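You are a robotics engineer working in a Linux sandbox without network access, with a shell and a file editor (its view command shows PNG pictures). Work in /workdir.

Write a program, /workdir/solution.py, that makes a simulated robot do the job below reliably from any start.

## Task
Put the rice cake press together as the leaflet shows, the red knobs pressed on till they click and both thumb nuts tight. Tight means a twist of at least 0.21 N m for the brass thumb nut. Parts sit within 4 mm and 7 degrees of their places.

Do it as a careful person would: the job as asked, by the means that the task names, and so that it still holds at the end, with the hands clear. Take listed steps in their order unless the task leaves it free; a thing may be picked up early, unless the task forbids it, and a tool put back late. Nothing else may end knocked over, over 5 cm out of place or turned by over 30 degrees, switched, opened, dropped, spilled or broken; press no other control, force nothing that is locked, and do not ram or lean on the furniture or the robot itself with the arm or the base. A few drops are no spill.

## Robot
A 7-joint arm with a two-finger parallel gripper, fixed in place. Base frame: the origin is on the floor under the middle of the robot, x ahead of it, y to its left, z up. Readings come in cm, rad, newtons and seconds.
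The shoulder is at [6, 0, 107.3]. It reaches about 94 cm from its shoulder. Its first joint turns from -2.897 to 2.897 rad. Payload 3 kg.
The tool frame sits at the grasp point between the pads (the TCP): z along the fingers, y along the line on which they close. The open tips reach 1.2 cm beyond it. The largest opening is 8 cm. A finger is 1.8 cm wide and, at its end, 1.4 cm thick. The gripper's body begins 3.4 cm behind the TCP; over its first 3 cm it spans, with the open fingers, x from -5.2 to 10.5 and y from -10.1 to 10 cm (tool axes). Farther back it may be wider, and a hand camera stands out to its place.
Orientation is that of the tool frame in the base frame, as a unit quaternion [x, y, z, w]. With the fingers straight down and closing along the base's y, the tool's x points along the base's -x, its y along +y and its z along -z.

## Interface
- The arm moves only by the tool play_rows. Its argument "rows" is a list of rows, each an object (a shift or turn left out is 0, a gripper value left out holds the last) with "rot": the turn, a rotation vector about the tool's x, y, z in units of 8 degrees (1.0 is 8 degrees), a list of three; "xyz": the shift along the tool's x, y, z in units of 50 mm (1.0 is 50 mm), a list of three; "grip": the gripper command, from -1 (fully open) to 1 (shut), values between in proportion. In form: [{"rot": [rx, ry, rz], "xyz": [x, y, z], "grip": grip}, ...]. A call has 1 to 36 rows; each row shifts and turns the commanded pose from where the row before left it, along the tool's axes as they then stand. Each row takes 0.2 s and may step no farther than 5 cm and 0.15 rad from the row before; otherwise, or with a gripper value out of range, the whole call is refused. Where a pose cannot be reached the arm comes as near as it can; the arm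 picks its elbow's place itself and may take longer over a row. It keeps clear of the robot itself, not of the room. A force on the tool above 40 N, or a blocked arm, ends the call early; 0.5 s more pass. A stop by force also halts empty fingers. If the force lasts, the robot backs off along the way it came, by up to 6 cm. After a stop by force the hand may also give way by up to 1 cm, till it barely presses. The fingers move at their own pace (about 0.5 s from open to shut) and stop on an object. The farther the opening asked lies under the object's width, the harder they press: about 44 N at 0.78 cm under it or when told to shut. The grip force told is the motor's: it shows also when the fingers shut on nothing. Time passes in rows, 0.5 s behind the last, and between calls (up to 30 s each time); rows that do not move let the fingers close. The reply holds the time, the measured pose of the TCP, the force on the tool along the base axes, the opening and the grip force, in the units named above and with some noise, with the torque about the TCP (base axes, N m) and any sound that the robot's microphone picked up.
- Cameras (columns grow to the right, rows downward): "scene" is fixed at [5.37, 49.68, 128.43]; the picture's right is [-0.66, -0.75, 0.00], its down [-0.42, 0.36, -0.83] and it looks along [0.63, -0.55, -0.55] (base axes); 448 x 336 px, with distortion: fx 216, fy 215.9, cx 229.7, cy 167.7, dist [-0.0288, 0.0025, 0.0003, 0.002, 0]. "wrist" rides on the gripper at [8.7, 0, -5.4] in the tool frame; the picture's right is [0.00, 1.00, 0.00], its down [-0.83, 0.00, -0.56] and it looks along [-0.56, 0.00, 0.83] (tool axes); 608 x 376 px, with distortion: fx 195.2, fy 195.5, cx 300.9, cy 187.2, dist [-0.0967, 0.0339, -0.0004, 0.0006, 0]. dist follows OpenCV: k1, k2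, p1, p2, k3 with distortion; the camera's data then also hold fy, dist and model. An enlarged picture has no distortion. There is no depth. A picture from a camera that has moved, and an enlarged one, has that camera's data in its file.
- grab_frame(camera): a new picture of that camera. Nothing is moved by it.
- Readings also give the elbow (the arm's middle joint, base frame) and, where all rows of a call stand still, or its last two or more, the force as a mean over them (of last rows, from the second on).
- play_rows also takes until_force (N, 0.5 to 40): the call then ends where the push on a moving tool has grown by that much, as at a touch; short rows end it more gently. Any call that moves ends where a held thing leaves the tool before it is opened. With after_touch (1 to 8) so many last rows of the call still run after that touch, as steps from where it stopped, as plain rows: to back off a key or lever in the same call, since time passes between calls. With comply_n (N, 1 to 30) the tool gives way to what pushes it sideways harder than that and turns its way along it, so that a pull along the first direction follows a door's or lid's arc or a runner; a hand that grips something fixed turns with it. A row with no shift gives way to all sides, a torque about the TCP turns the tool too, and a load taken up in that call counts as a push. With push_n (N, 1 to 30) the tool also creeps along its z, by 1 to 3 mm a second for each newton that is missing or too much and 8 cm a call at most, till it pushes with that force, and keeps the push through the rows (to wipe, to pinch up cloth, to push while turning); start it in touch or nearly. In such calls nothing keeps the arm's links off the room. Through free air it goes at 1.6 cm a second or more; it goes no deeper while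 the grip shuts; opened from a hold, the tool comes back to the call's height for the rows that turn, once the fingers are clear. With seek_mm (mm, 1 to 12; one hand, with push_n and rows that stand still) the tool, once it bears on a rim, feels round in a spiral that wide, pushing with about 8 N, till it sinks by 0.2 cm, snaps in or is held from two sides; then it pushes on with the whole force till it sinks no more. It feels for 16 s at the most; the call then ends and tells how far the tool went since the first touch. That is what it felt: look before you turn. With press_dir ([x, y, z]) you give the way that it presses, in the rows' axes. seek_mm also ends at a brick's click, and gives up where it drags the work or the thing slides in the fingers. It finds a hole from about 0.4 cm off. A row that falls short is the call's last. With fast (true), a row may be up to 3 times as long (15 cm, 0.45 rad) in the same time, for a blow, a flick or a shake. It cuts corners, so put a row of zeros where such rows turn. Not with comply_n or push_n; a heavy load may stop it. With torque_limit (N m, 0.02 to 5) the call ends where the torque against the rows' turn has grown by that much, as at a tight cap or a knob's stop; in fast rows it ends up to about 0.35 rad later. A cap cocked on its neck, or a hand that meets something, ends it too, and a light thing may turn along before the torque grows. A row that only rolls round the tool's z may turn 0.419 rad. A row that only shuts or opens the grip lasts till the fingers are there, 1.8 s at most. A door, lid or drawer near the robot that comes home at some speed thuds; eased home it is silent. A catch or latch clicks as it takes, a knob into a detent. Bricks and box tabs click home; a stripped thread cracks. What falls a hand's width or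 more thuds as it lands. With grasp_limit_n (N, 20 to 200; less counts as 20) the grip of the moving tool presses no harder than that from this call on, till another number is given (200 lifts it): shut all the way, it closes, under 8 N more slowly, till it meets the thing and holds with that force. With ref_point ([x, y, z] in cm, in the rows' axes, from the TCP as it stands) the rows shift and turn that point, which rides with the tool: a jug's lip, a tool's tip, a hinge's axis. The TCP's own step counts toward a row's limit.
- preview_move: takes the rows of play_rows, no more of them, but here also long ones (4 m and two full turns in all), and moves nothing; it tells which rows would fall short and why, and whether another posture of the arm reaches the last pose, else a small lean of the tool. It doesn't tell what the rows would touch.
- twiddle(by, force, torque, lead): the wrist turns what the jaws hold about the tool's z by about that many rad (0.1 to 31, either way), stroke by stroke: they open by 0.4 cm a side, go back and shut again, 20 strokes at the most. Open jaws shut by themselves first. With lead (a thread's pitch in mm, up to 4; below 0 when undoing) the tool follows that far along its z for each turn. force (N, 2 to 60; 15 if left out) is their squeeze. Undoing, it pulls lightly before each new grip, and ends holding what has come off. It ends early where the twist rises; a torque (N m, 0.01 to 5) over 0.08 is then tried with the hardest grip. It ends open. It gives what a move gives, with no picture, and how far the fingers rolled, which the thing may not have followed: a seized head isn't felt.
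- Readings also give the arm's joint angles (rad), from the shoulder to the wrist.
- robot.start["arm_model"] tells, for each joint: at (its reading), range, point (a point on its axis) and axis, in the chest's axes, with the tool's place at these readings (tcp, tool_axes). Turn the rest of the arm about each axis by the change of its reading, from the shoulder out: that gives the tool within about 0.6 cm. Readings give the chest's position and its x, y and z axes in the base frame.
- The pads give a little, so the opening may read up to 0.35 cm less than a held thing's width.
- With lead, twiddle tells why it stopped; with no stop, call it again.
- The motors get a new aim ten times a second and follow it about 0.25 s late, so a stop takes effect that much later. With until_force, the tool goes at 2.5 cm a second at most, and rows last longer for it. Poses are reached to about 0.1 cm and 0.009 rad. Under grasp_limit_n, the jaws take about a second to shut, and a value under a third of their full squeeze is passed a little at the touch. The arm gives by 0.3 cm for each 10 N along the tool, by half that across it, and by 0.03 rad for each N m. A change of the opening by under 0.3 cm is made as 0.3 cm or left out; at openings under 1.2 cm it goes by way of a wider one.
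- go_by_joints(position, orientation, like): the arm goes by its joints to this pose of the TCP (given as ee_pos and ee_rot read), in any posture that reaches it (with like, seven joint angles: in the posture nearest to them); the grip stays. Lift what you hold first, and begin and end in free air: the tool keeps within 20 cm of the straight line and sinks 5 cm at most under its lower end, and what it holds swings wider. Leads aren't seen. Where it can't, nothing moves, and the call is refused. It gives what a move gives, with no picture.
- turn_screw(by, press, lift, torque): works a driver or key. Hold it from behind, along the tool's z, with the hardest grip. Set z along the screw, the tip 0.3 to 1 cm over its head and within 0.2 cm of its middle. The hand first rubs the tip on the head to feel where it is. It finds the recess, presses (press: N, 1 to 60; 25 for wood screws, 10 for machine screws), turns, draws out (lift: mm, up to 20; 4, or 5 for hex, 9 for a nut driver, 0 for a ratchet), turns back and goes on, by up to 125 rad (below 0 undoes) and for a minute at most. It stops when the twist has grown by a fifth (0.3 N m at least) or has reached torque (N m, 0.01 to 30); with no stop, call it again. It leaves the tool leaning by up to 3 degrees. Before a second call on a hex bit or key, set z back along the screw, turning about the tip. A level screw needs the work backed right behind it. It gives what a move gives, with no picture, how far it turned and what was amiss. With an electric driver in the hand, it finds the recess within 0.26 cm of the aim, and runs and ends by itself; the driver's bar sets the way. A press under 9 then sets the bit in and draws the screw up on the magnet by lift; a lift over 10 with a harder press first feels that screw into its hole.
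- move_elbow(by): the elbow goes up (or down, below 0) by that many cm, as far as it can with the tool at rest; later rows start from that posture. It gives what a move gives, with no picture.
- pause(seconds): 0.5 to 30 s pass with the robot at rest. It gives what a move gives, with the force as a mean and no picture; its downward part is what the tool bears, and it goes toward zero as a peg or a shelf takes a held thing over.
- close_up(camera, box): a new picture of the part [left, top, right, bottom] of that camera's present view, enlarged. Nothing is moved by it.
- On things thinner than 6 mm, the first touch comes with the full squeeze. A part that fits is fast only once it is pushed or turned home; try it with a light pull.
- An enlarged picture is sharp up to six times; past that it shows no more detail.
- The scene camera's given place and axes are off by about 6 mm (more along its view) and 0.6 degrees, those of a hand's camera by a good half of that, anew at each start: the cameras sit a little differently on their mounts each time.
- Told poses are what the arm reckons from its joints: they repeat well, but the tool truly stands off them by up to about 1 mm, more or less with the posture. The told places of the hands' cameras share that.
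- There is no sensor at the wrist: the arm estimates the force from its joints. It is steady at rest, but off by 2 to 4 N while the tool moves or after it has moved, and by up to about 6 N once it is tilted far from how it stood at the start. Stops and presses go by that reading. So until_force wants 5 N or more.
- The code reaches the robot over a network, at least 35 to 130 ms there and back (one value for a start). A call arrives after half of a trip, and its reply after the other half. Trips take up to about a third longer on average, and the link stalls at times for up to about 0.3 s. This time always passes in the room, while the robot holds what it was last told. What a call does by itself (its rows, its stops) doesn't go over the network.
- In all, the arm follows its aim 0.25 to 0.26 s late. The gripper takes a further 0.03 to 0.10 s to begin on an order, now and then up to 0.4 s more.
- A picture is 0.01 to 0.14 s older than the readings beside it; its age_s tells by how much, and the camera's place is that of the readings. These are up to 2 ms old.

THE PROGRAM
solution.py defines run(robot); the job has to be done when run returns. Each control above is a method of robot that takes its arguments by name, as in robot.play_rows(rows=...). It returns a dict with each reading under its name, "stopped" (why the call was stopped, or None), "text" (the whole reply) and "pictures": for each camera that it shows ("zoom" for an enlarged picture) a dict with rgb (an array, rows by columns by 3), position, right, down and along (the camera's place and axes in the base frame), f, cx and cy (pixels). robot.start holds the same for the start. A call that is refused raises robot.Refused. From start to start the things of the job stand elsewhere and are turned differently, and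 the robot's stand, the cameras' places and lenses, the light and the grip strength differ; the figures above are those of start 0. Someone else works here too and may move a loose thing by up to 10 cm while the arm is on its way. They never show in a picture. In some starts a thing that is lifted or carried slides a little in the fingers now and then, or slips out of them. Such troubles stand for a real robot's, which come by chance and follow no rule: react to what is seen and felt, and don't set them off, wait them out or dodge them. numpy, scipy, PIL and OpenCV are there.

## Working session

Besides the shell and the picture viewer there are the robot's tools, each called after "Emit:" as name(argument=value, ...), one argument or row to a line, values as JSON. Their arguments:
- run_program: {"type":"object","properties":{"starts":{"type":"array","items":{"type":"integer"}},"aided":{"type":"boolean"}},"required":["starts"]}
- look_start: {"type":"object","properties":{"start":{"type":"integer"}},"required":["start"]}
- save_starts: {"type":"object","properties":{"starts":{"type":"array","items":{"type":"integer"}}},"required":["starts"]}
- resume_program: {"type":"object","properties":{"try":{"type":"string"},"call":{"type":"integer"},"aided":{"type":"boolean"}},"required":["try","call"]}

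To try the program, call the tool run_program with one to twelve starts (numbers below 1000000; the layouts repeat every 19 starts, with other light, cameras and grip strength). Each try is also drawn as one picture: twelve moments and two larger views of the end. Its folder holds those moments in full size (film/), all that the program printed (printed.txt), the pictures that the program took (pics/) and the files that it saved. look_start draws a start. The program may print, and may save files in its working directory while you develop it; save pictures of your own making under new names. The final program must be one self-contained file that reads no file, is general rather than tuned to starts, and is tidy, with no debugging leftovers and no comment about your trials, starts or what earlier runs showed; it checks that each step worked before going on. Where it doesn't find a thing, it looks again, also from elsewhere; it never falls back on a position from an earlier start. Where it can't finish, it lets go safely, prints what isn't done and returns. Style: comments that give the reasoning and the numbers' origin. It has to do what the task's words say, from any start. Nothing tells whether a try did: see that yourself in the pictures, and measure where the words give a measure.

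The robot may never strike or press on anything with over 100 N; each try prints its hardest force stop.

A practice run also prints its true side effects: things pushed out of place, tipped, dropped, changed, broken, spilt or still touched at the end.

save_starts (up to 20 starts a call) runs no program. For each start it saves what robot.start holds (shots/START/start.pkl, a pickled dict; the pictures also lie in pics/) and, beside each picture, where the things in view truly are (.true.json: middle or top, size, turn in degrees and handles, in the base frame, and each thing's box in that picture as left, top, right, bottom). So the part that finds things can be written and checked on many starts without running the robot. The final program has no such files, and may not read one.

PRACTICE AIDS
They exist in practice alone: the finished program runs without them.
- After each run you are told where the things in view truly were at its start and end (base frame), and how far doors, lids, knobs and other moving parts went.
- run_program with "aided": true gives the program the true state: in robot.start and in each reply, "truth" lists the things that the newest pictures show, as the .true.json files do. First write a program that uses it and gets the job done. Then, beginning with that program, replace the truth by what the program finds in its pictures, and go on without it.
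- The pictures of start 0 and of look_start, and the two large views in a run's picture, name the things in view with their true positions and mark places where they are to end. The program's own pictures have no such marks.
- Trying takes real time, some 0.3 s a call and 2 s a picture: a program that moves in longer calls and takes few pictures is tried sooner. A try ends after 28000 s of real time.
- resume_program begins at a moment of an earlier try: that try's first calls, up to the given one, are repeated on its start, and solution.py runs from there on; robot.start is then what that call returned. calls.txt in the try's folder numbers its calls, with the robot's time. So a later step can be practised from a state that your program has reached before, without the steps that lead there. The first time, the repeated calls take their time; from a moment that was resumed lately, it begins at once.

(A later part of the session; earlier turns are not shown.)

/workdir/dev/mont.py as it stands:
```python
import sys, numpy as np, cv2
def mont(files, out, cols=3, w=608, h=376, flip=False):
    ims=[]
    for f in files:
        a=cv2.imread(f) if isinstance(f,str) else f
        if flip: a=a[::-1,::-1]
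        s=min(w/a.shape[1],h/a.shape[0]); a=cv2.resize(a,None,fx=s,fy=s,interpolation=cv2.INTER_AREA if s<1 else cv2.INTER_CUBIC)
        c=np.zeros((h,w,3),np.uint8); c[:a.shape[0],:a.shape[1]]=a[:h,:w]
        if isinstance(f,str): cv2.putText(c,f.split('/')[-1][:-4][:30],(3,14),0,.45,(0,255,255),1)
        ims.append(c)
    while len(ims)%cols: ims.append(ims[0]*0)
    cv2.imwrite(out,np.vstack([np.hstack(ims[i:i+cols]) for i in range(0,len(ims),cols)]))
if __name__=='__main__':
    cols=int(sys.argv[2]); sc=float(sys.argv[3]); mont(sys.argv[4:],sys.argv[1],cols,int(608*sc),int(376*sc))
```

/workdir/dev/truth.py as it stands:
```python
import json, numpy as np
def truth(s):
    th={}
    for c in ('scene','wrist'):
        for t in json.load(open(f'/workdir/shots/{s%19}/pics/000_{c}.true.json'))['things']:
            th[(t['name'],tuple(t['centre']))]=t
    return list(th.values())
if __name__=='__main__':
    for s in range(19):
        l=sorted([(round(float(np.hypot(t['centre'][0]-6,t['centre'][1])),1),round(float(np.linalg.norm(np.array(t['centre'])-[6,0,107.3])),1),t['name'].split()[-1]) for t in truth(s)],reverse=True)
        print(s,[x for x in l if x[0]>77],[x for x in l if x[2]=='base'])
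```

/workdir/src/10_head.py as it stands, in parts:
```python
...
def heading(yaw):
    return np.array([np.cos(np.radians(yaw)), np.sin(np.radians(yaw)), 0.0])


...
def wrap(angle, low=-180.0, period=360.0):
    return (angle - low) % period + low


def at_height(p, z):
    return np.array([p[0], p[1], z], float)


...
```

Emit:
run_program(
  starts=[0,1,3,4,5,7,8,9,11,14,15,18],
  aided=true,
)

```text
start 0: the program ran to its end; ended at 52 s after 40 calls; force stops 0; side effects: none; picture: runs/010_start0/film.png
truly, at the start (base frame, cm): press base middle [74.3, -4.4, 81.1], turned -88.0 degrees; green mould plate middle [63.3, -2.3, 73.5], turned 90.0 degrees; yellow press bar middle [55.6, -3.2, 73.6], turned -87.0 degrees; wooden top bar middle [49.5, -6.3, 73.6], turned -93.0 degrees; steel mould ring middle [59.6, 19.5, 74.2], turned 40.0 degrees; white tamper middle [61.1, -39.2, 76.7], turned -6.0 degrees; steel mould ring middle [63.3, 28.6, 74.2], turned -111.0 degrees; white tamper middle [71.8, -28.2, 76.7], turned 154.0 degrees; steel mould ring middle [91.1, 22.9, 74.2], turned -116.0 degrees; white tamper middle [84.1, -45.0, 76.7], turned 47.0 degrees; steel mould ring middle [74.4, 40.1, 74.2], turned -28.0 degrees; white tamper middle [54.1, -35.7, 76.7], turned 32.0 degrees; guide tube middle [78.9, 28.2, 79.4], turned -93.0 degrees; guide tube middle [78.6, 22.2, 79.4], turned -93.0 degrees; red knob middle [83.9, -29.5, 73.9], turned -8.0 degrees; red knob middle [61.4, -22.4, 73.9], turned -23.0 degrees
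truly, at the end (base frame, cm): press base middle [74.3, -4.4, 81.1], turned -88.0 degrees; green mould plate middle [63.3, -2.3, 73.5], turned 90.0 degrees; yellow press bar middle [55.6, -3.2, 73.6], turned -87.0 degrees; wooden top bar middle [49.5, -6.3, 73.6], turned -93.0 degrees; steel mould ring middle [59.6, 19.5, 74.2], turned 40.0 degrees; white tamper middle [61.1, -39.2, 76.7], turned -6.0 degrees; steel mould ring middle [63.3, 28.6, 74.2], turned -111.0 degrees; white tamper middle [71.8, -28.2, 76.7], turned 154.0 degrees; steel mould ring middle [91.1, 22.9, 74.2], turned -116.0 degrees; white tamper middle [84.1, -45.0, 76.7], turned 47.0 degrees; steel mould ring middle [74.4, 40.1, 74.2], turned -28.0 degrees; white tamper middle [54.1, -35.7, 76.7], turned 32.0 degrees; guide tube middle [78.9, 28.2, 79.4], turned -93.0 degrees; guide tube middle [78.6, 22.2, 79.4], turned -93.0 degrees; red knob middle [83.9, -29.5, 73.9], turned -8.0 degrees; red knob middle [61.4, -22.4, 73.9], turned -23.0 degrees

start 1: the program ran to its end; ended at 49 s after 40 calls; force stops 0; side effects: none; picture: runs/010_start1/film.png
truly, at the start (base frame, cm): press base middle [45.3, 45.5, 81.1], turned 137.0 degrees; green mould plate middle [37.3, 37.6, 73.5], turned -45.0 degrees; yellow press bar middle [32.5, 32.4, 73.6], turned -47.0 degrees; wooden top bar middle [28.9, 28.6, 73.6], turned -45.0 degrees; steel mould ring middle [14.4, 44.9, 74.2], turned -25.0 degrees; white tamper middle [57.4, 24.7, 76.7], turned 96.0 degrees; steel mould ring middle [13.0, 56.1, 74.2], turned 79.0 degrees; white tamper middle [55.6, 1.8, 76.7], turned -139.0 degrees; steel mould ring middle [24.4, 82.1, 74.2], turned 71.0 degrees; white tamper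 middle [68.6, 34.1, 76.7], turned -109.0 degrees; steel mould ring middle [21.5, 52.6, 74.2], turned 127.0 degrees; white tamper middle [72.6, 16.3, 76.7], turned 76.0 degrees; guide tube middle [24.2, 70.5, 79.4], turned -50.0 degrees; guide tube middle [28.0, 65.9, 79.4], turned -50.0 degrees; red knob middle [61.0, 9.9, 73.9], turned 76.0 degrees; red knob middle [52.1, 10.3, 73.9], turned 103.0 degrees
truly, at the end (base frame, cm): press base middle [45.3, 45.5, 81.1], turned 137.0 degrees; green mould plate middle [37.3, 37.6, 73.5], turned -45.0 degrees; yellow press bar middle [32.5, 32.4, 73.6], turned -47.0 degrees; wooden top bar middle [28.9, 28.6, 73.6], turned -45.0 degrees; steel mould ring middle [14.4, 44.9, 74.2], turned -25.0 degrees; white tamper middle [57.4, 24.7, 76.7], turned 96.0 degrees; steel mould ring middle [13.0, 56.1, 74.2], turned 79.0 degrees; steel mould ring middle [24.4, 82.1, 74.2], turned 71.0 degrees; white tamper middle [68.6, 34.1, 76.7], turned -109.0 degrees; steel mould ring middle [21.5, 52.6, 74.2], turned 127.0 degrees; white tamper middle [72.6, 16.3, 76.7], turned 76.0 degrees; guide tube middle [24.2, 70.5, 79.4], turned -50.0 degrees; guide tube middle [28.0, 65.9, 79.4], turned -50.0 degrees; red knob middle [52.1, 10.3, 73.9], turned 103.0 degrees; red knob middle [58.7, 47.8, 73.9], turned 80.0 degrees; brass thumb nut middle [24.5, 59.8, 73.8], turned 78.0 degrees

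start 3: the program ran to its end; ended at 49 s after 40 calls; force stops 0; side effects: none; picture: runs/010_start3/film.png
truly, at the start (base frame, cm): press base middle [70.6, 8.0, 81.1], turned -93.0 degrees; green mould plate middle [60.4, 3.0, 73.5], turned -89.0 degrees; yellow press bar middle [52.7, 9.4, 73.6], turned -94.0 degrees; wooden top bar middle [44.5, 6.9, 73.6], turned -88.0 degrees; steel mould ring middle [49.7, 32.4, 74.2], turned 19.0 degrees; white tamper middle [45.4, -14.9, 76.7], turned -135.0 degrees; steel mould ring middle [67.9, 48.9, 74.2], turned -85.0 degrees; white tamper middle [59.3, -33.1, 76.7], turned -10.0 degrees; steel mould ring middle [44.5, 48.3, 74.2], turned 48.0 degrees; white tamper middle [74.5, -28.0, 76.7], turned 173.0 degrees; steel mould ring middle [58.0, 51.9, 74.2], turned -58.0 degrees; white tamper middle [52.0, -32.4, 76.7], turned -159.0 degrees; guide tube middle [63.8, 40.7, 79.4], turned -97.0 degrees; guide tube middle [63.0, 34.8, 79.4], turned -97.0 degrees; red knob middle [79.1, 6.8, 73.9], turned 51.0 degrees; red knob middle [61.2, -17.7, 73.9], turned -168.0 degrees
truly, at the end (base frame, cm): press base middle [70.6, 8.0, 81.1], turned -93.0 degrees; green mould plate middle [60.4, 3.0, 73.5], turned -89.0 degrees; yellow press bar middle [52.7, 9.4, 73.6], turned -94.0 degrees; wooden top bar middle [44.5, 6.9, 73.6], turned -88.0 degrees; steel mould ring middle [49.7, 32.4, 74.2], turned 19.0 degrees; white tamper middle [45.4, -14.9, 76.7], turned -135.0 degrees; steel mould ring middle [67.9, 48.9, 74.2], turned -85.0 degrees; white tamper middle [59.3, -33.1, 76.7], turned -10.0 degrees; steel mould ring middle [44.5, 48.3, 74.2], turned 48.0 degrees; white tamper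 middle [74.5, -28.0, 76.7], turned 173.0 degrees; steel mould ring middle [58.0, 51.9, 74.2], turned -58.0 degrees; white tamper middle [52.0, -32.4, 76.7], turned -159.0 degrees; guide tube middle [63.8, 40.7, 79.4], turned -97.0 degrees; guide tube middle [63.0, 34.8, 79.4], turned -97.0 degrees; red knob middle [79.1, 6.8, 73.9], turned 51.0 degrees; red knob middle [61.2, -17.7, 73.9], turned -168.0 degrees

start 4: the program ran to its end; ended at 52 s after 40 calls; force stops 0; side effects: none; picture: runs/010_start4/film.png
truly, at the start (base frame, cm): press base middle [47.7, 42.0, 81.1], turned -44.0 degrees; green mould plate middle [45.3, 30.1, 73.5], turned -46.0 degrees; yellow press bar middle [35.5, 28.7, 73.6], turned -44.0 degrees; wooden top bar middle [30.1, 25.7, 73.6], turned -41.0 degrees; steel mould ring middle [19.5, 70.0, 74.2], turned -69.0 degrees; white tamper middle [64.0, 13.7, 76.7], turned 87.0 degrees; steel mould ring middle [13.1, 58.7, 74.2], turned 103.0 degrees; white tamper middle [69.8, 6.7, 76.7], turned 16.0 degrees; steel mould ring middle [29.3, 45.5, 74.2], turned 19.0 degrees; white tamper middle [76.7, 18.7, 76.7], turned -152.0 degrees; steel mould ring middle [36.4, 73.1, 74.2], turned 176.0 degrees; white tamper middle [49.7, 12.7, 76.7], turned -68.0 degrees; guide tube middle [28.9, 62.9, 79.4], turned -38.0 degrees; guide tube middle [33.6, 59.2, 79.4], turned -38.0 degrees; red knob middle [69.6, 33.4, 73.9], turned 129.0 degrees; red knob middle [74.0, 11.7, 73.9], turned -69.0 degrees
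truly, at the end (base frame, cm): press base middle [47.7, 42.0, 81.1], turned -44.0 degrees; green mould plate middle [45.3, 30.1, 73.5], turned -46.0 degrees; yellow press bar middle [35.5, 28.7, 73.6], turned -44.0 degrees; wooden top bar middle [30.1, 25.7, 73.6], turned -41.0 degrees; steel mould ring middle [19.5, 70.0, 74.2], turned -69.0 degrees; white tamper middle [64.0, 13.7, 76.7], turned 87.0 degrees; steel mould ring middle [13.1, 58.7, 74.2], turned 103.0 degrees; white tamper middle [69.8, 6.7, 76.7], turned 16.0 degrees; steel mould ring middle [29.3, 45.5, 74.2], turned 19.0 degrees; white tamper middle [76.7, 18.7, 76.7], turned -152.0 degrees; steel mould ring middle [36.4, 73.1, 74.2], turned 176.0 degrees; white tamper middle [49.7, 12.7, 76.7], turned -68.0 degrees; guide tube middle [28.9, 62.9, 79.4], turned -38.0 degrees; guide tube middle [33.6, 59.2, 79.4], turned -38.0 degrees; red knob middle [69.6, 33.4, 73.9], turned 129.0 degrees; red knob middle [74.0, 11.7, 73.9], turned -69.0 degrees

start 5: the program ran to its end; ended at 49 s after 40 calls; force stops 0; side effects: none; picture: runs/010_start5/film.png
truly, at the start (base frame, cm): press base middle [53.8, -32.8, 81.1], turned -135.0 degrees; green mould plate middle [46.0, -25.9, 73.5], turned -136.0 degrees; yellow press bar middle [38.8, -22.4, 73.6], turned -134.0 degrees; wooden top bar middle [37.5, -14.1, 73.6], turned -129.0 degrees; steel mould ring middle [74.6, 11.0, 74.2], turned 80.0 degrees; white tamper middle [16.3, -31.2, 76.7], turned 90.0 degrees; steel mould ring middle [60.0, -8.1, 74.2], turned -62.0 degrees; white tamper middle [4.1, -39.6, 76.7], turned -119.0 degrees; steel mould ring middle [91.5, -10.2, 74.2], turned 21.0 degrees; white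 tamper middle [14.4, -42.5, 76.7], turned -107.0 degrees; steel mould ring middle [72.5, 0.3, 74.2], turned -129.0 degrees; white tamper middle [27.4, -41.5, 76.7], turned -26.0 degrees; guide tube middle [77.1, -13.0, 79.4], turned -120.0 degrees; guide tube middle [74.1, -18.2, 79.4], turned -120.0 degrees; red knob middle [43.1, -52.5, 73.9], turned -94.0 degrees; red knob middle [24.0, -60.9, 73.9], turned -152.0 degrees
truly, at the end (base frame, cm): press base middle [53.8, -32.8, 81.1], turned -135.0 degrees; green mould plate middle [46.0, -25.9, 73.5], turned -136.0 degrees; yellow press bar middle [38.8, -22.4, 73.6], turned -134.0 degrees; wooden top bar middle [37.5, -14.1, 73.6], turned -129.0 degrees; steel mould ring middle [74.6, 11.0, 74.2], turned 80.0 degrees; white tamper middle [16.3, -31.2, 76.7], turned 90.0 degrees; steel mould ring middle [60.0, -8.1, 74.2], turned -62.0 degrees; white tamper middle [4.1, -39.6, 76.7], turned -119.0 degrees; steel mould ring middle [91.5, -10.2, 74.2], turned 21.0 degrees; white tamper middle [14.4, -42.5, 76.7], turned -107.0 degrees; steel mould ring middle [72.5, 0.3, 74.2], turned -129.0 degrees; white tamper middle [27.4, -41.5, 76.7], turned -26.0 degrees; guide tube middle [77.1, -13.0, 79.4], turned -120.0 degrees; guide tube middle [74.1, -18.2, 79.4], turned -120.0 degrees; red knob middle [43.1, -52.5, 73.9], turned -94.0 degrees; red knob middle [24.0, -60.9, 73.9], turned -152.0 degrees

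start 7: the program ran to its end; ended at 46 s after 40 calls; force stops 0; side effects: none; picture: runs/010_start7/film.png
truly, at the start (base frame, cm): press base middle [31.1, 52.3, 81.1], turned -47.0 degrees; green mould plate middle [23.4, 45.6, 73.5], turned -43.0 degrees; yellow press bar middle [19.4, 38.0, 73.6], turned -46.0 degrees; wooden top bar middle [17.3, 31.2, 73.6], turned -44.0 degrees; steel mould ring middle [2.6, 53.9, 74.2], turned 104.0 degrees; white tamper middle [49.0, 34.9, 76.7], turned -72.0 degrees; steel mould ring middle [-15.1, 68.3, 74.2], turned -98.0 degrees; white tamper middle [55.3, 19.4, 76.7], turned -53.0 degrees; steel mould ring middle [9.1, 70.1, 74.2], turned -166.0 degrees; white tamper middle [38.3, 16.3, 76.7], turned 144.0 degrees; steel mould ring middle [-2.6, 82.3, 74.2], turned 54.0 degrees; white tamper middle [46.5, 8.4, 76.7], turned -67.0 degrees; guide tube middle [13.4, 83.6, 79.4], turned -73.0 degrees; guide tube middle [15.2, 77.9, 79.4], turned -73.0 degrees; red knob middle [46.1, 25.9, 73.9], turned 64.0 degrees; red knob middle [39.2, 29.7, 73.9], turned 122.0 degrees
truly, at the end (base frame, cm): press base middle [31.1, 52.3, 81.1], turned -47.0 degrees; green mould plate middle [23.4, 45.6, 73.5], turned -43.0 degrees; yellow press bar middle [19.4, 38.0, 73.6], turned -46.0 degrees; wooden top bar middle [17.3, 31.2, 73.6], turned -44.0 degrees; steel mould ring middle [2.6, 53.9, 74.2], turned 104.0 degrees; white tamper middle [49.0, 34.9, 76.7], turned -72.0 degrees; steel mould ring middle [-15.1, 68.3, 74.2], turned -98.0 degrees; white tamper middle [55.3, 19.4, 76.7], turned -53.0 degrees; steel mould ring middle [9.1, 70.1, 74.2], turned -166.0 degrees; white tamper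 middle [38.3, 16.3, 76.7], turned 144.0 degrees; steel mould ring middle [-2.6, 82.3, 74.2], turned 54.0 degrees; white tamper middle [46.5, 8.4, 76.7], turned -67.0 degrees; guide tube middle [13.4, 83.6, 79.4], turned -73.0 degrees; guide tube middle [15.2, 77.9, 79.4], turned -73.0 degrees; red knob middle [46.1, 25.9, 73.9], turned 64.0 degrees; red knob middle [39.2, 29.7, 73.9], turned 122.0 degrees

start 8: the program ran to its end; ended at 47 s after 40 calls; force stops 0; side effects: none; picture: runs/010_start8/film.png
truly, at the start (base frame, cm): press base middle [67.9, 31.4, 81.1], turned -45.0 degrees; green mould plate middle [41.6, 42.8, 73.5], turned 134.0 degrees; yellow press bar middle [37.5, 35.0, 73.6], turned -42.0 degrees; wooden top bar middle [32.1, 31.7, 73.6], turned -44.0 degrees; steel mould ring middle [11.8, 69.6, 74.2], turned -167.0 degrees; white tamper middle [52.9, 20.7, 76.7], turned -37.0 degrees; steel mould ring middle [18.9, 64.3, 74.2], turned 179.0 degrees; white tamper middle [66.4, 15.8, 76.7], turned -29.0 degrees; steel mould ring middle [25.6, 56.6, 74.2], turned -132.0 degrees; white tamper middle [58.4, 7.8, 76.7], turned -66.0 degrees; steel mould ring middle [33.0, 76.3, 74.2], turned 163.0 degrees; white tamper middle [74.1, 12.6, 76.7], turned 30.0 degrees; guide tube middle [27.6, 69.9, 79.4], turned -51.0 degrees; guide tube middle [31.3, 65.2, 79.4], turned -51.0 degrees; red knob middle [74.8, 39.3, 73.9], turned 88.0 degrees; red knob middle [79.1, 41.8, 73.9], turned 15.0 degrees
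truly, at the end (base frame, cm): press base middle [67.9, 31.4, 81.1], turned -45.0 degrees; green mould plate middle [41.6, 42.8, 73.5], turned 134.0 degrees; yellow press bar middle [37.5, 35.0, 73.6], turned -42.0 degrees; wooden top bar middle [32.1, 31.7, 73.6], turned -44.0 degrees; steel mould ring middle [11.8, 69.6, 74.2], turned -167.0 degrees; white tamper middle [52.9, 20.7, 76.7], turned -37.0 degrees; steel mould ring middle [18.9, 64.3, 74.2], turned 179.0 degrees; white tamper middle [66.4, 15.8, 76.7], turned -29.0 degrees; steel mould ring middle [25.6, 56.6, 74.2], turned -132.0 degrees; white tamper middle [58.4, 7.8, 76.7], turned -66.0 degrees; steel mould ring middle [33.0, 76.3, 74.2], turned 163.0 degrees; white tamper middle [74.1, 12.6, 76.7], turned 30.0 degrees; guide tube middle [27.6, 69.9, 79.4], turned -51.0 degrees; guide tube middle [31.3, 65.2, 79.4], turned -51.0 degrees; red knob middle [74.8, 39.3, 73.9], turned 88.0 degrees; red knob middle [79.1, 41.8, 73.9], turned 15.0 degrees

start 9: the program ran to its end; ended at 49 s after 40 calls; force stops 0; side effects: none; picture: runs/010_start9/film.png
truly, at the start (base frame, cm): press base middle [53.6, 53.5, 81.1], turned -45.0 degrees; green mould plate middle [49.7, 43.3, 73.5], turned -47.0 degrees; yellow press bar middle [43.8, 37.8, 73.6], turned -41.0 degrees; wooden top bar middle [38.6, 31.6, 73.6], turned -45.0 degrees; steel mould ring middle [16.7, 75.5, 74.2], turned 118.0 degrees; white tamper middle [67.0, 27.9, 76.7], turned -89.0 degrees; steel mould ring middle [18.0, 64.0, 74.2], turned 146.0 degrees; white tamper middle [59.8, 16.2, 76.7], turned 24.0 degrees; steel mould ring middle [35.1, 59.1, 74.2], turned 116.0 degrees; white tamper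 middle [74.6, 31.8, 76.7], turned -117.0 degrees; steel mould ring middle [24.1, 52.4, 74.2], turned -34.0 degrees; white tamper middle [81.0, 45.7, 76.7], turned 2.0 degrees; guide tube middle [32.2, 80.7, 79.4], turned -23.0 degrees; guide tube middle [37.8, 78.3, 79.4], turned -23.0 degrees; red knob middle [55.6, 62.9, 73.9], turned -152.0 degrees; red knob middle [70.1, 20.7, 73.9], turned 150.0 degrees
truly, at the end (base frame, cm): press base middle [53.6, 53.5, 81.1], turned -45.0 degrees; green mould plate middle [49.7, 43.3, 73.5], turned -47.0 degrees; yellow press bar middle [43.8, 37.8, 73.6], turned -41.0 degrees; wooden top bar middle [38.6, 31.6, 73.6], turned -45.0 degrees; steel mould ring middle [16.7, 75.5, 74.2], turned 118.0 degrees; white tamper middle [67.0, 27.9, 76.7], turned -89.0 degrees; steel mould ring middle [18.0, 64.0, 74.2], turned 146.0 degrees; white tamper middle [59.8, 16.2, 76.7], turned 24.0 degrees; steel mould ring middle [35.1, 59.1, 74.2], turned 116.0 degrees; white tamper middle [74.6, 31.8, 76.7], turned -117.0 degrees; steel mould ring middle [24.1, 52.4, 74.2], turned -34.0 degrees; white tamper middle [81.0, 45.7, 76.7], turned 2.0 degrees; guide tube middle [32.2, 80.7, 79.4], turned -23.0 degrees; guide tube middle [37.8, 78.3, 79.4], turned -23.0 degrees; red knob middle [70.1, 20.7, 73.9], turned 150.0 degrees; red knob middle [76.2, 24.7, 73.9], turned 39.0 degrees

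start 11: the program ran to its end; ended at 48 s after 40 calls; force stops 0; side effects: none; picture: runs/010_start11/film.png
truly, at the start (base frame, cm): press base middle [51.2, 59.8, 81.1], turned -39.0 degrees; green mould plate middle [45.5, 46.1, 73.5], turned 143.0 degrees; yellow press bar middle [36.6, 41.9, 73.6], turned -45.0 degrees; wooden top bar middle [33.3, 38.2, 73.6], turned -45.0 degrees; steel mould ring middle [5.1, 64.6, 74.2], turned -8.0 degrees; white tamper middle [60.2, 30.7, 76.7], turned -43.0 degrees; steel mould ring middle [28.4, 83.8, 74.2], turned 89.0 degrees; white tamper middle [52.6, 18.3, 76.7], turned -140.0 degrees; steel mould ring middle [21.2, 61.1, 74.2], turned -158.0 degrees; white tamper middle [75.3, 25.1, 76.7], turned 41.0 degrees; steel mould ring middle [14.0, 76.8, 74.2], turned -37.0 degrees; white tamper middle [60.2, 15.3, 76.7], turned 117.0 degrees; guide tube middle [24.9, 74.4, 79.4], turned -67.0 degrees; guide tube middle [27.2, 68.9, 79.4], turned -67.0 degrees; red knob middle [65.4, 40.9, 73.9], turned -69.0 degrees; red knob middle [69.8, 28.8, 73.9], turned 2.0 degrees
truly, at the end (base frame, cm): press base middle [51.2, 59.8, 81.1], turned -39.0 degrees; green mould plate middle [45.5, 46.1, 73.5], turned 143.0 degrees; yellow press bar middle [36.6, 41.9, 73.6], turned -45.0 degrees; wooden top bar middle [33.3, 38.2, 73.6], turned -45.0 degrees; steel mould ring middle [5.1, 64.6, 74.2], turned -8.0 degrees; white tamper middle [60.2, 30.7, 76.7], turned -43.0 degrees; steel mould ring middle [28.4, 83.8, 74.2], turned 89.0 degrees; white tamper middle [52.6, 18.3, 76.7], turned -140.0 degrees; steel mould ring middle [21.2, 61.1, 74.2], turned -158.0 degrees; white tamper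 middle [75.3, 25.1, 76.7], turned 41.0 degrees; steel mould ring middle [14.0, 76.8, 74.2], turned -37.0 degrees; white tamper middle [60.2, 15.3, 76.7], turned 117.0 degrees; guide tube middle [24.9, 74.4, 79.4], turned -67.0 degrees; guide tube middle [27.2, 68.9, 79.4], turned -67.0 degrees; red knob middle [65.4, 40.9, 73.9], turned -69.0 degrees; red knob middle [69.8, 28.8, 73.9], turned 2.0 degrees

start 14: the program ran to its end; ended at 50 s after 40 calls; force stops 0; side effects: none; picture: runs/010_start14/film.png
truly, at the start (base frame, cm): press base middle [60.9, 29.7, 81.1], turned -43.0 degrees; green mould plate middle [52.8, 24.1, 73.5], turned -46.0 degrees; yellow press bar middle [51.7, 14.1, 73.6], turned -50.0 degrees; wooden top bar middle [33.7, 21.1, 73.6], turned -46.0 degrees; steel mould ring middle [43.0, 68.3, 74.2], turned -30.0 degrees; white tamper middle [66.4, -2.5, 76.7], turned 51.0 degrees; steel mould ring middle [30.5, 44.8, 74.2], turned -124.0 degrees; white tamper middle [87.1, 4.2, 76.7], turned 140.0 degrees; steel mould ring middle [36.6, 39.9, 74.2], turned -42.0 degrees; white tamper middle [87.8, 13.2, 76.7], turned -110.0 degrees; steel mould ring middle [13.9, 48.0, 74.2], turned 99.0 degrees; white tamper middle [79.3, 8.0, 76.7], turned 119.0 degrees; guide tube middle [40.9, 54.6, 79.4], turned -42.0 degrees; guide tube middle [45.4, 50.6, 79.4], turned -42.0 degrees; red knob middle [82.4, 18.2, 73.9], turned 68.0 degrees; red knob middle [57.9, -2.1, 73.9], turned 175.0 degrees
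truly, at the end (base frame, cm): press base middle [60.9, 29.7, 81.1], turned -43.0 degrees; green mould plate middle [52.8, 24.1, 73.5], turned -46.0 degrees; yellow press bar middle [51.7, 14.1, 73.6], turned -50.0 degrees; wooden top bar middle [33.7, 21.1, 73.6], turned -46.0 degrees; steel mould ring middle [43.0, 68.3, 74.2], turned -30.0 degrees; white tamper middle [66.4, -2.5, 76.7], turned 51.0 degrees; steel mould ring middle [30.5, 44.8, 74.2], turned -124.0 degrees; white tamper middle [87.1, 4.2, 76.7], turned 140.0 degrees; steel mould ring middle [36.6, 39.9, 74.2], turned -42.0 degrees; white tamper middle [87.8, 13.2, 76.7], turned -110.0 degrees; steel mould ring middle [13.9, 48.0, 74.2], turned 99.0 degrees; white tamper middle [79.3, 8.0, 76.7], turned 119.0 degrees; guide tube middle [40.9, 54.6, 79.4], turned -42.0 degrees; guide tube middle [45.4, 50.6, 79.4], turned -42.0 degrees; red knob middle [82.4, 18.2, 73.9], turned 68.0 degrees; red knob middle [57.9, -2.1, 73.9], turned 175.0 degrees

start 15: the program ran to its end; ended at 46 s after 40 calls; force stops 0; side effects: none; picture: runs/010_start15/film.png
truly, at the start (base frame, cm): press base middle [71.8, -1.9, 81.1], turned -93.0 degrees; green mould plate middle [60.9, 3.0, 73.5], turned -93.0 degrees; yellow press bar middle [52.0, 3.9, 73.6], turned -92.0 degrees; wooden top bar middle [45.7, 4.8, 73.6], turned -88.0 degrees; steel mould ring middle [61.4, 44.3, 74.2], turned -22.0 degrees; white tamper middle [55.5, -19.8, 76.7], turned 57.0 degrees; steel mould ring middle [46.3, 41.0, 74.2], turned -60.0 degrees; white tamper middle [44.3, -18.4, 76.7], turned 46.0 degrees; steel mould ring middle [76.9, 47.7, 74.2], turned -140.0 degrees; white tamper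 middle [49.4, -29.5, 76.7], turned 61.0 degrees; steel mould ring middle [82.5, 34.3, 74.2], turned 77.0 degrees; white tamper middle [85.1, -31.8, 76.7], turned 139.0 degrees; guide tube middle [69.4, 34.4, 79.4], turned -89.0 degrees; guide tube middle [69.5, 28.4, 79.4], turned -89.0 degrees; red knob middle [78.6, -29.9, 73.9], turned 78.0 degrees; red knob middle [63.0, -18.1, 73.9], turned 17.0 degrees
truly, at the end (base frame, cm): press base middle [71.8, -1.9, 81.1], turned -93.0 degrees; green mould plate middle [60.9, 3.0, 73.5], turned -93.0 degrees; yellow press bar middle [52.0, 3.9, 73.6], turned -92.0 degrees; wooden top bar middle [45.7, 4.8, 73.6], turned -88.0 degrees; steel mould ring middle [61.4, 44.3, 74.2], turned -22.0 degrees; white tamper middle [55.5, -19.8, 76.7], turned 57.0 degrees; steel mould ring middle [46.3, 41.0, 74.2], turned -60.0 degrees; white tamper middle [44.3, -18.4, 76.7], turned 46.0 degrees; steel mould ring middle [76.9, 47.7, 74.2], turned -140.0 degrees; white tamper middle [49.4, -29.5, 76.7], turned 61.0 degrees; steel mould ring middle [82.5, 34.3, 74.2], turned 77.0 degrees; white tamper middle [85.1, -31.8, 76.7], turned 139.0 degrees; guide tube middle [69.4, 34.4, 79.4], turned -89.0 degrees; guide tube middle [69.5, 28.4, 79.4], turned -89.0 degrees; red knob middle [78.6, -29.9, 73.9], turned 78.0 degrees; red knob middle [63.0, -18.1, 73.9], turned 17.0 degrees

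start 18: the program ran to its end; ended at 49 s after 40 calls; force stops 0; side effects: none; picture: runs/010_start18/film.png
truly, at the start (base frame, cm): press base middle [42.7, 53.1, 81.1], turned -38.0 degrees; green mould plate middle [34.1, 42.8, 73.5], turned -46.0 degrees; yellow press bar middle [36.1, 31.2, 73.6], turned -46.0 degrees; wooden top bar middle [21.9, 36.0, 73.6], turned -46.0 degrees; steel mould ring middle [4.8, 50.8, 74.2], turned -164.0 degrees; white tamper middle [43.8, 12.0, 76.7], turned 50.0 degrees; steel mould ring middle [6.5, 63.1, 74.2], turned -102.0 degrees; white tamper middle [48.4, 27.2, 76.7], turned 121.0 degrees; steel mould ring middle [9.5, 79.5, 74.2], turned 64.0 degrees; white tamper middle [61.5, 14.9, 76.7], turned -83.0 degrees; steel mould ring middle [-1.4, 59.0, 74.2], turned -135.0 degrees; white tamper middle [68.3, 33.6, 76.7], turned 109.0 degrees; guide tube middle [21.9, 76.5, 79.4], turned -47.0 degrees; guide tube middle [26.0, 72.1, 79.4], turned -47.0 degrees; red knob middle [83.1, 28.8, 73.9], turned 86.0 degrees; red knob middle [78.9, 38.1, 73.9], turned 115.0 degrees
truly, at the end (base frame, cm): press base middle [42.7, 53.1, 81.1], turned -38.0 degrees; green mould plate middle [34.1, 42.8, 73.5], turned -46.0 degrees; yellow press bar middle [36.1, 31.2, 73.6], turned -46.0 degrees; wooden top bar middle [21.9, 36.0, 73.6], turned -46.0 degrees; steel mould ring middle [4.8, 50.8, 74.2], turned -164.0 degrees; white tamper middle [43.8, 12.0, 76.7], turned 50.0 degrees; steel mould ring middle [6.5, 63.1, 74.2], turned -102.0 degrees; white tamper middle [48.4, 27.2, 76.7], turned 121.0 degrees; steel mould ring middle [9.5, 79.5, 74.2], turned 64.0 degrees; white tamper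 middle [61.5, 14.9, 76.7], turned -83.0 degrees; steel mould ring middle [-1.4, 59.0, 74.2], turned -135.0 degrees; white tamper middle [68.3, 33.6, 76.7], turned 109.0 degrees; guide tube middle [21.9, 76.5, 79.4], turned -47.0 degrees; guide tube middle [26.0, 72.1, 79.4], turned -47.0 degrees; red knob middle [83.1, 28.8, 73.9], turned 86.0 degrees; red knob middle [78.9, 38.1, 73.9], turned 115.0 degrees
```

```bash
ls /workdir/runs
```

```text
002_start1
003_start0
004_start0
005_start0
006_start0
007_start0
008_start9
009_start13
010_start0
010_start1
010_start11
010_start14
010_start15
010_start18
010_start3
010_start4
010_start5
010_start7
010_start8
010_start9
```

```bash
cd /workdir
cat > src/20_view.py <<'E'


# ---------------------------------------------------------------- pictures

# Colour mixes that are zero on the table's wood in light or shade, once a picture is divided by
# the wood's colour. Being linear, they keep an edge where it is under blur.
WHITE = np.array([-1.0, 0.0, 1.0], np.float32)
GREEN = np.array([-1.0, 1.0, 0.0], np.float32)
RED = -GREEN
YELLOW = np.array([0.5, 0.5, -1.0], np.float32)
BRIGHT = np.array([1.0, 1.0, 1.0], np.float32) / 3


def wood_colour(rgb):
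    """The table's colour in a picture: the commonest brown."""
    px = cv2.blur(rgb, (3, 3))[::3, ::3].reshape(-1, 3) + 1.0
    hue = np.log(px[:, :2] / px[:, 1:])
    brown = (hue[:, 0] > 0.12) & (hue[:, 0] < 0.6) & (hue[:, 1] > 0.22) & (hue[:, 1] < 0.85) & (px[:, 1] > 40)
    if brown.sum() < 200:
        return np.array([160.0, 120.0, 76.0], np.float32)
    px, hue = px[brown], hue[brown]
    middle = np.median(hue, axis=0)
    for _ in range(4):
        near = np.linalg.norm(hue - middle, axis=1) < 0.06
        if near.any():
            middle = hue[near].mean(axis=0)
    return np.median(px[near] if near.any() else px, axis=0).astype(np.float32)


class View:
    """A picture, scaled by the table's colour, with the place of its camera."""

    def __init__(self, picture, mount=np.zeros(6), on_hand=True):
        rgb = np.asarray(picture["rgb"], np.float32)
        self.wood = wood_colour(rgb)
        self.image = rgb / self.wood
        self.told_place = np.array(picture["position"], float)
        self.told_axes = Rotation.from_matrix(np.stack([picture[k] for k in ("right", "down", "along")], 1))
        self.focal = np.array([picture["f"], picture.get("fy", picture["f"])], float)
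        self.centre = np.array([picture["cx"], picture["cy"]], float)
        self.dist = picture.get("dist")
        self.on_hand = on_hand
        self.set_mount(mount)

    def set_mount(self, mount):
        """`mount`: how the camera truly sits against its told place (shift, rotation vector)."""
        self.place = self.told_place + self.told_axes.apply(mount[:3])
        self.axes = (self.told_axes * Rotation.from_rotvec(mount[3:6])).as_matrix()

    def slopes(self, points):
        d = (points - self.place) @ self.axes
        return d[..., :2] / np.maximum(d[..., 2:], 1e-3)

    def project(self, points):
        s = self.slopes(points)
        if self.dist is not None:
            s = np.clip(s, -5.0, 5.0)
            k1, k2, p1, p2, _ = self.dist
            x, y = s[..., 0], s[..., 1]
            r2 = x * x + y * y
            k = 1 + k1 * r2 + k2 * r2 * r2
            s = np.stack([x * k + 2 * p1 * x * y + p2 * (r2 + 2 * x * x),
                          y * k + 2 * p2 * x * y + p1 * (r2 + 2 * y * y)], -1)
        return self.centre + self.focal * s

    def shows(self, points, margin=2.0):
        """Which points lie in the picture and above the part of it that the fingers take up."""
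        uv, s = self.project(points), self.slopes(points)
        size = np.array(self.image.shape[1::-1])
        seen = ((uv > margin) & (uv < size - 1 - margin)).all(-1) & (np.abs(s) < 2.0).all(-1)
        return seen & (s[..., 1] < 0.24) if self.on_hand else seen

    def colours(self, points):
        """The picture's colours at a two-dimensional array of points."""
        uv = np.clip(self.project(points), -9, 9999).astype(np.float32)
        return cv2.remap(self.image, uv[..., 0], uv[..., 1], cv2.INTER_LINEAR, borderMode=cv2.BORDER_REPLICATE)


class Plan:
    """What a view shows of a level plane, as seen from straight above."""

    def __init__(self, view, middle, z, half=(50.0, 32.0), step=0.15, yaw=0.0):
        self.origin, self.step, self.yaw = at_height(middle, z), step, yaw
        self.half = np.array(half, float)
        a, b = np.meshgrid(*(np.arange(-h, h + step / 2, step) for h in half))
        self.points = self.origin + a[..., None] * heading(yaw) + b[..., None] * heading(yaw + 90)
        self.seen = view.shows(self.points)
        self.image = view.colours(self.points)
        self.image[~self.seen] = 1.0
        self.bright = self.image @ BRIGHT

    def hue(self, mix):
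        """How much of a colour each place has, whatever its light."""
        return (self.image @ mix) / (self.bright + 0.1)

    def point(self, col, row):
        a, b = np.array([col, row]) * self.step - self.half
        return self.origin + a * heading(self.yaw) + b * heading(self.yaw + 90)
E
cat > dev/lib.py <<'E'
import glob, pickle, sys, os, json
sys.path.insert(0,'/workdir/dev')
from truth import truth
from mont import mont
for f in sorted(glob.glob('/workdir/src/*.py')): exec(compile(open(f).read(),f,'exec'),globals())
np.set_printoptions(suppress=True,linewidth=200,precision=3)
S=[0,1,3,4,5,7,8,9,11,14,15,18]
def survey(s): return pickle.load(open(f'/workdir/runs/010_start{s}/survey.pkl','rb'))
def frame(s):
    g=[t for t in truth(s) if 'green' in t['name']][0]; c=np.array(g['centre']); y=g['yaw']+90
    if heading(y)@c<0: y+=180
    return c,wrap(y)
def show(img): return (img*np.array([160,120,76])).clip(0,255).astype(np.uint8)[...,::-1].copy()
E
cat > dev/t1.py <<'E'
from lib import *
ims=[]
for s in S:
    c,y=frame(s); vs=[View(p) for t,p,r in survey(s) if t=='survey']
    pl=[Plan(v,c+8*heading(y),73.5,(70,36),.2,y-90) for v in vs]
    d=np.stack([np.where(p.seen,np.linalg.norm(p.points-v.place,axis=-1),1e3) for p,v in zip(pl,vs)]).argmin(0)
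    ims.append(show(np.choose(d[...,None],[p.image for p in pl]))[::-1]); print(s,np.round(np.log(np.array([v.wood[:2]/v.wood[1:] for v in vs])),2).tolist(),[int(v.wood[1]) for v in vs])
mont(ims,'v/a.png',3,620,320)
E
python3 dev/t1.py
```

```text
0 [[0.2199999988079071, 0.4099999964237213], [0.2199999988079071, 0.4099999964237213], [0.2199999988079071, 0.4099999964237213], [0.20999999344348907, 0.4000000059604645], [0.20999999344348907, 0.4099999964237213]] [113, 110, 111, 118, 120]
1 [[0.2199999988079071, 0.36000001430511475], [0.2199999988079071, 0.36000001430511475], [0.2199999988079071, 0.36000001430511475], [0.2199999988079071, 0.3700000047683716], [0.2199999988079071, 0.3700000047683716]] [132, 135, 136, 133, 139]
3 [[0.25, 0.4699999988079071], [0.25, 0.4699999988079071], [0.25999999046325684, 0.47999998927116394], [0.25999999046325684, 0.49000000953674316], [0.25, 0.49000000953674316]] [112, 102, 114, 113, 112]
4 [[0.23000000417232513, 0.4300000071525574], [0.23999999463558197, 0.4300000071525574], [0.23999999463558197, 0.4300000071525574], [0.23000000417232513, 0.41999998688697815], [0.2199999988079071, 0.4300000071525574]] [124, 115, 105, 120, 122]
5 [[0.1899999976158142, 0.4099999964237213], [0.20000000298023224, 0.4099999964237213], [0.20000000298023224, 0.41999998688697815], [0.18000000715255737, 0.38999998569488525], [0.18000000715255737, 0.3799999952316284]] [115, 118, 112, 136, 146]
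7 [[0.20000000298023224, 0.41999998688697815], [0.20999999344348907, 0.41999998688697815], [0.20000000298023224, 0.41999998688697815], [0.20000000298023224, 0.41999998688697815], [0.20999999344348907, 0.41999998688697815]] [129, 132, 135, 139, 139]
8 [[0.2800000011920929, 0.4399999976158142], [0.2800000011920929, 0.4399999976158142], [0.25999999046325684, 0.41999998688697815], [0.20999999344348907, 0.41999998688697815], [0.20000000298023224, 0.41999998688697815]] [121, 119, 101, 120, 118]
9 [[0.1899999976158142, 0.4099999964237213], [0.1899999976158142, 0.4000000059604645], [0.1899999976158142, 0.4000000059604645], [0.18000000715255737, 0.4000000059604645], [0.18000000715255737, 0.4099999964237213]] [118, 111, 125, 139, 125]
11 [[0.17000000178813934, 0.3799999952316284], [0.17000000178813934, 0.3700000047683716], [0.17000000178813934, 0.3799999952316284], [0.1599999964237213, 0.3799999952316284], [0.1599999964237213, 0.3799999952316284]] [135, 141, 133, 154, 149]
14 [[0.18000000715255737, 0.3799999952316284], [0.18000000715255737, 0.3700000047683716], [0.1899999976158142, 0.38999998569488525], [0.18000000715255737, 0.38999998569488525], [0.1899999976158142, 0.4000000059604645]] [127, 129, 119, 133, 123]
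15 [[0.2199999988079071, 0.4699999988079071], [0.23000000417232513, 0.47999998927116394], [0.23000000417232513, 0.47999998927116394], [0.2199999988079071, 0.4699999988079071], [0.2199999988079071, 0.4699999988079071]] [128, 122, 120, 146, 142]
18 [[0.27000001072883606, 0.44999998807907104], [0.27000001072883606, 0.4399999976158142], [0.2800000011920929, 0.46000000834465027], [0.28999999165534973, 0.46000000834465027], [0.28999999165534973, 0.46000000834465027]] [114, 125, 108, 107, 105]
```

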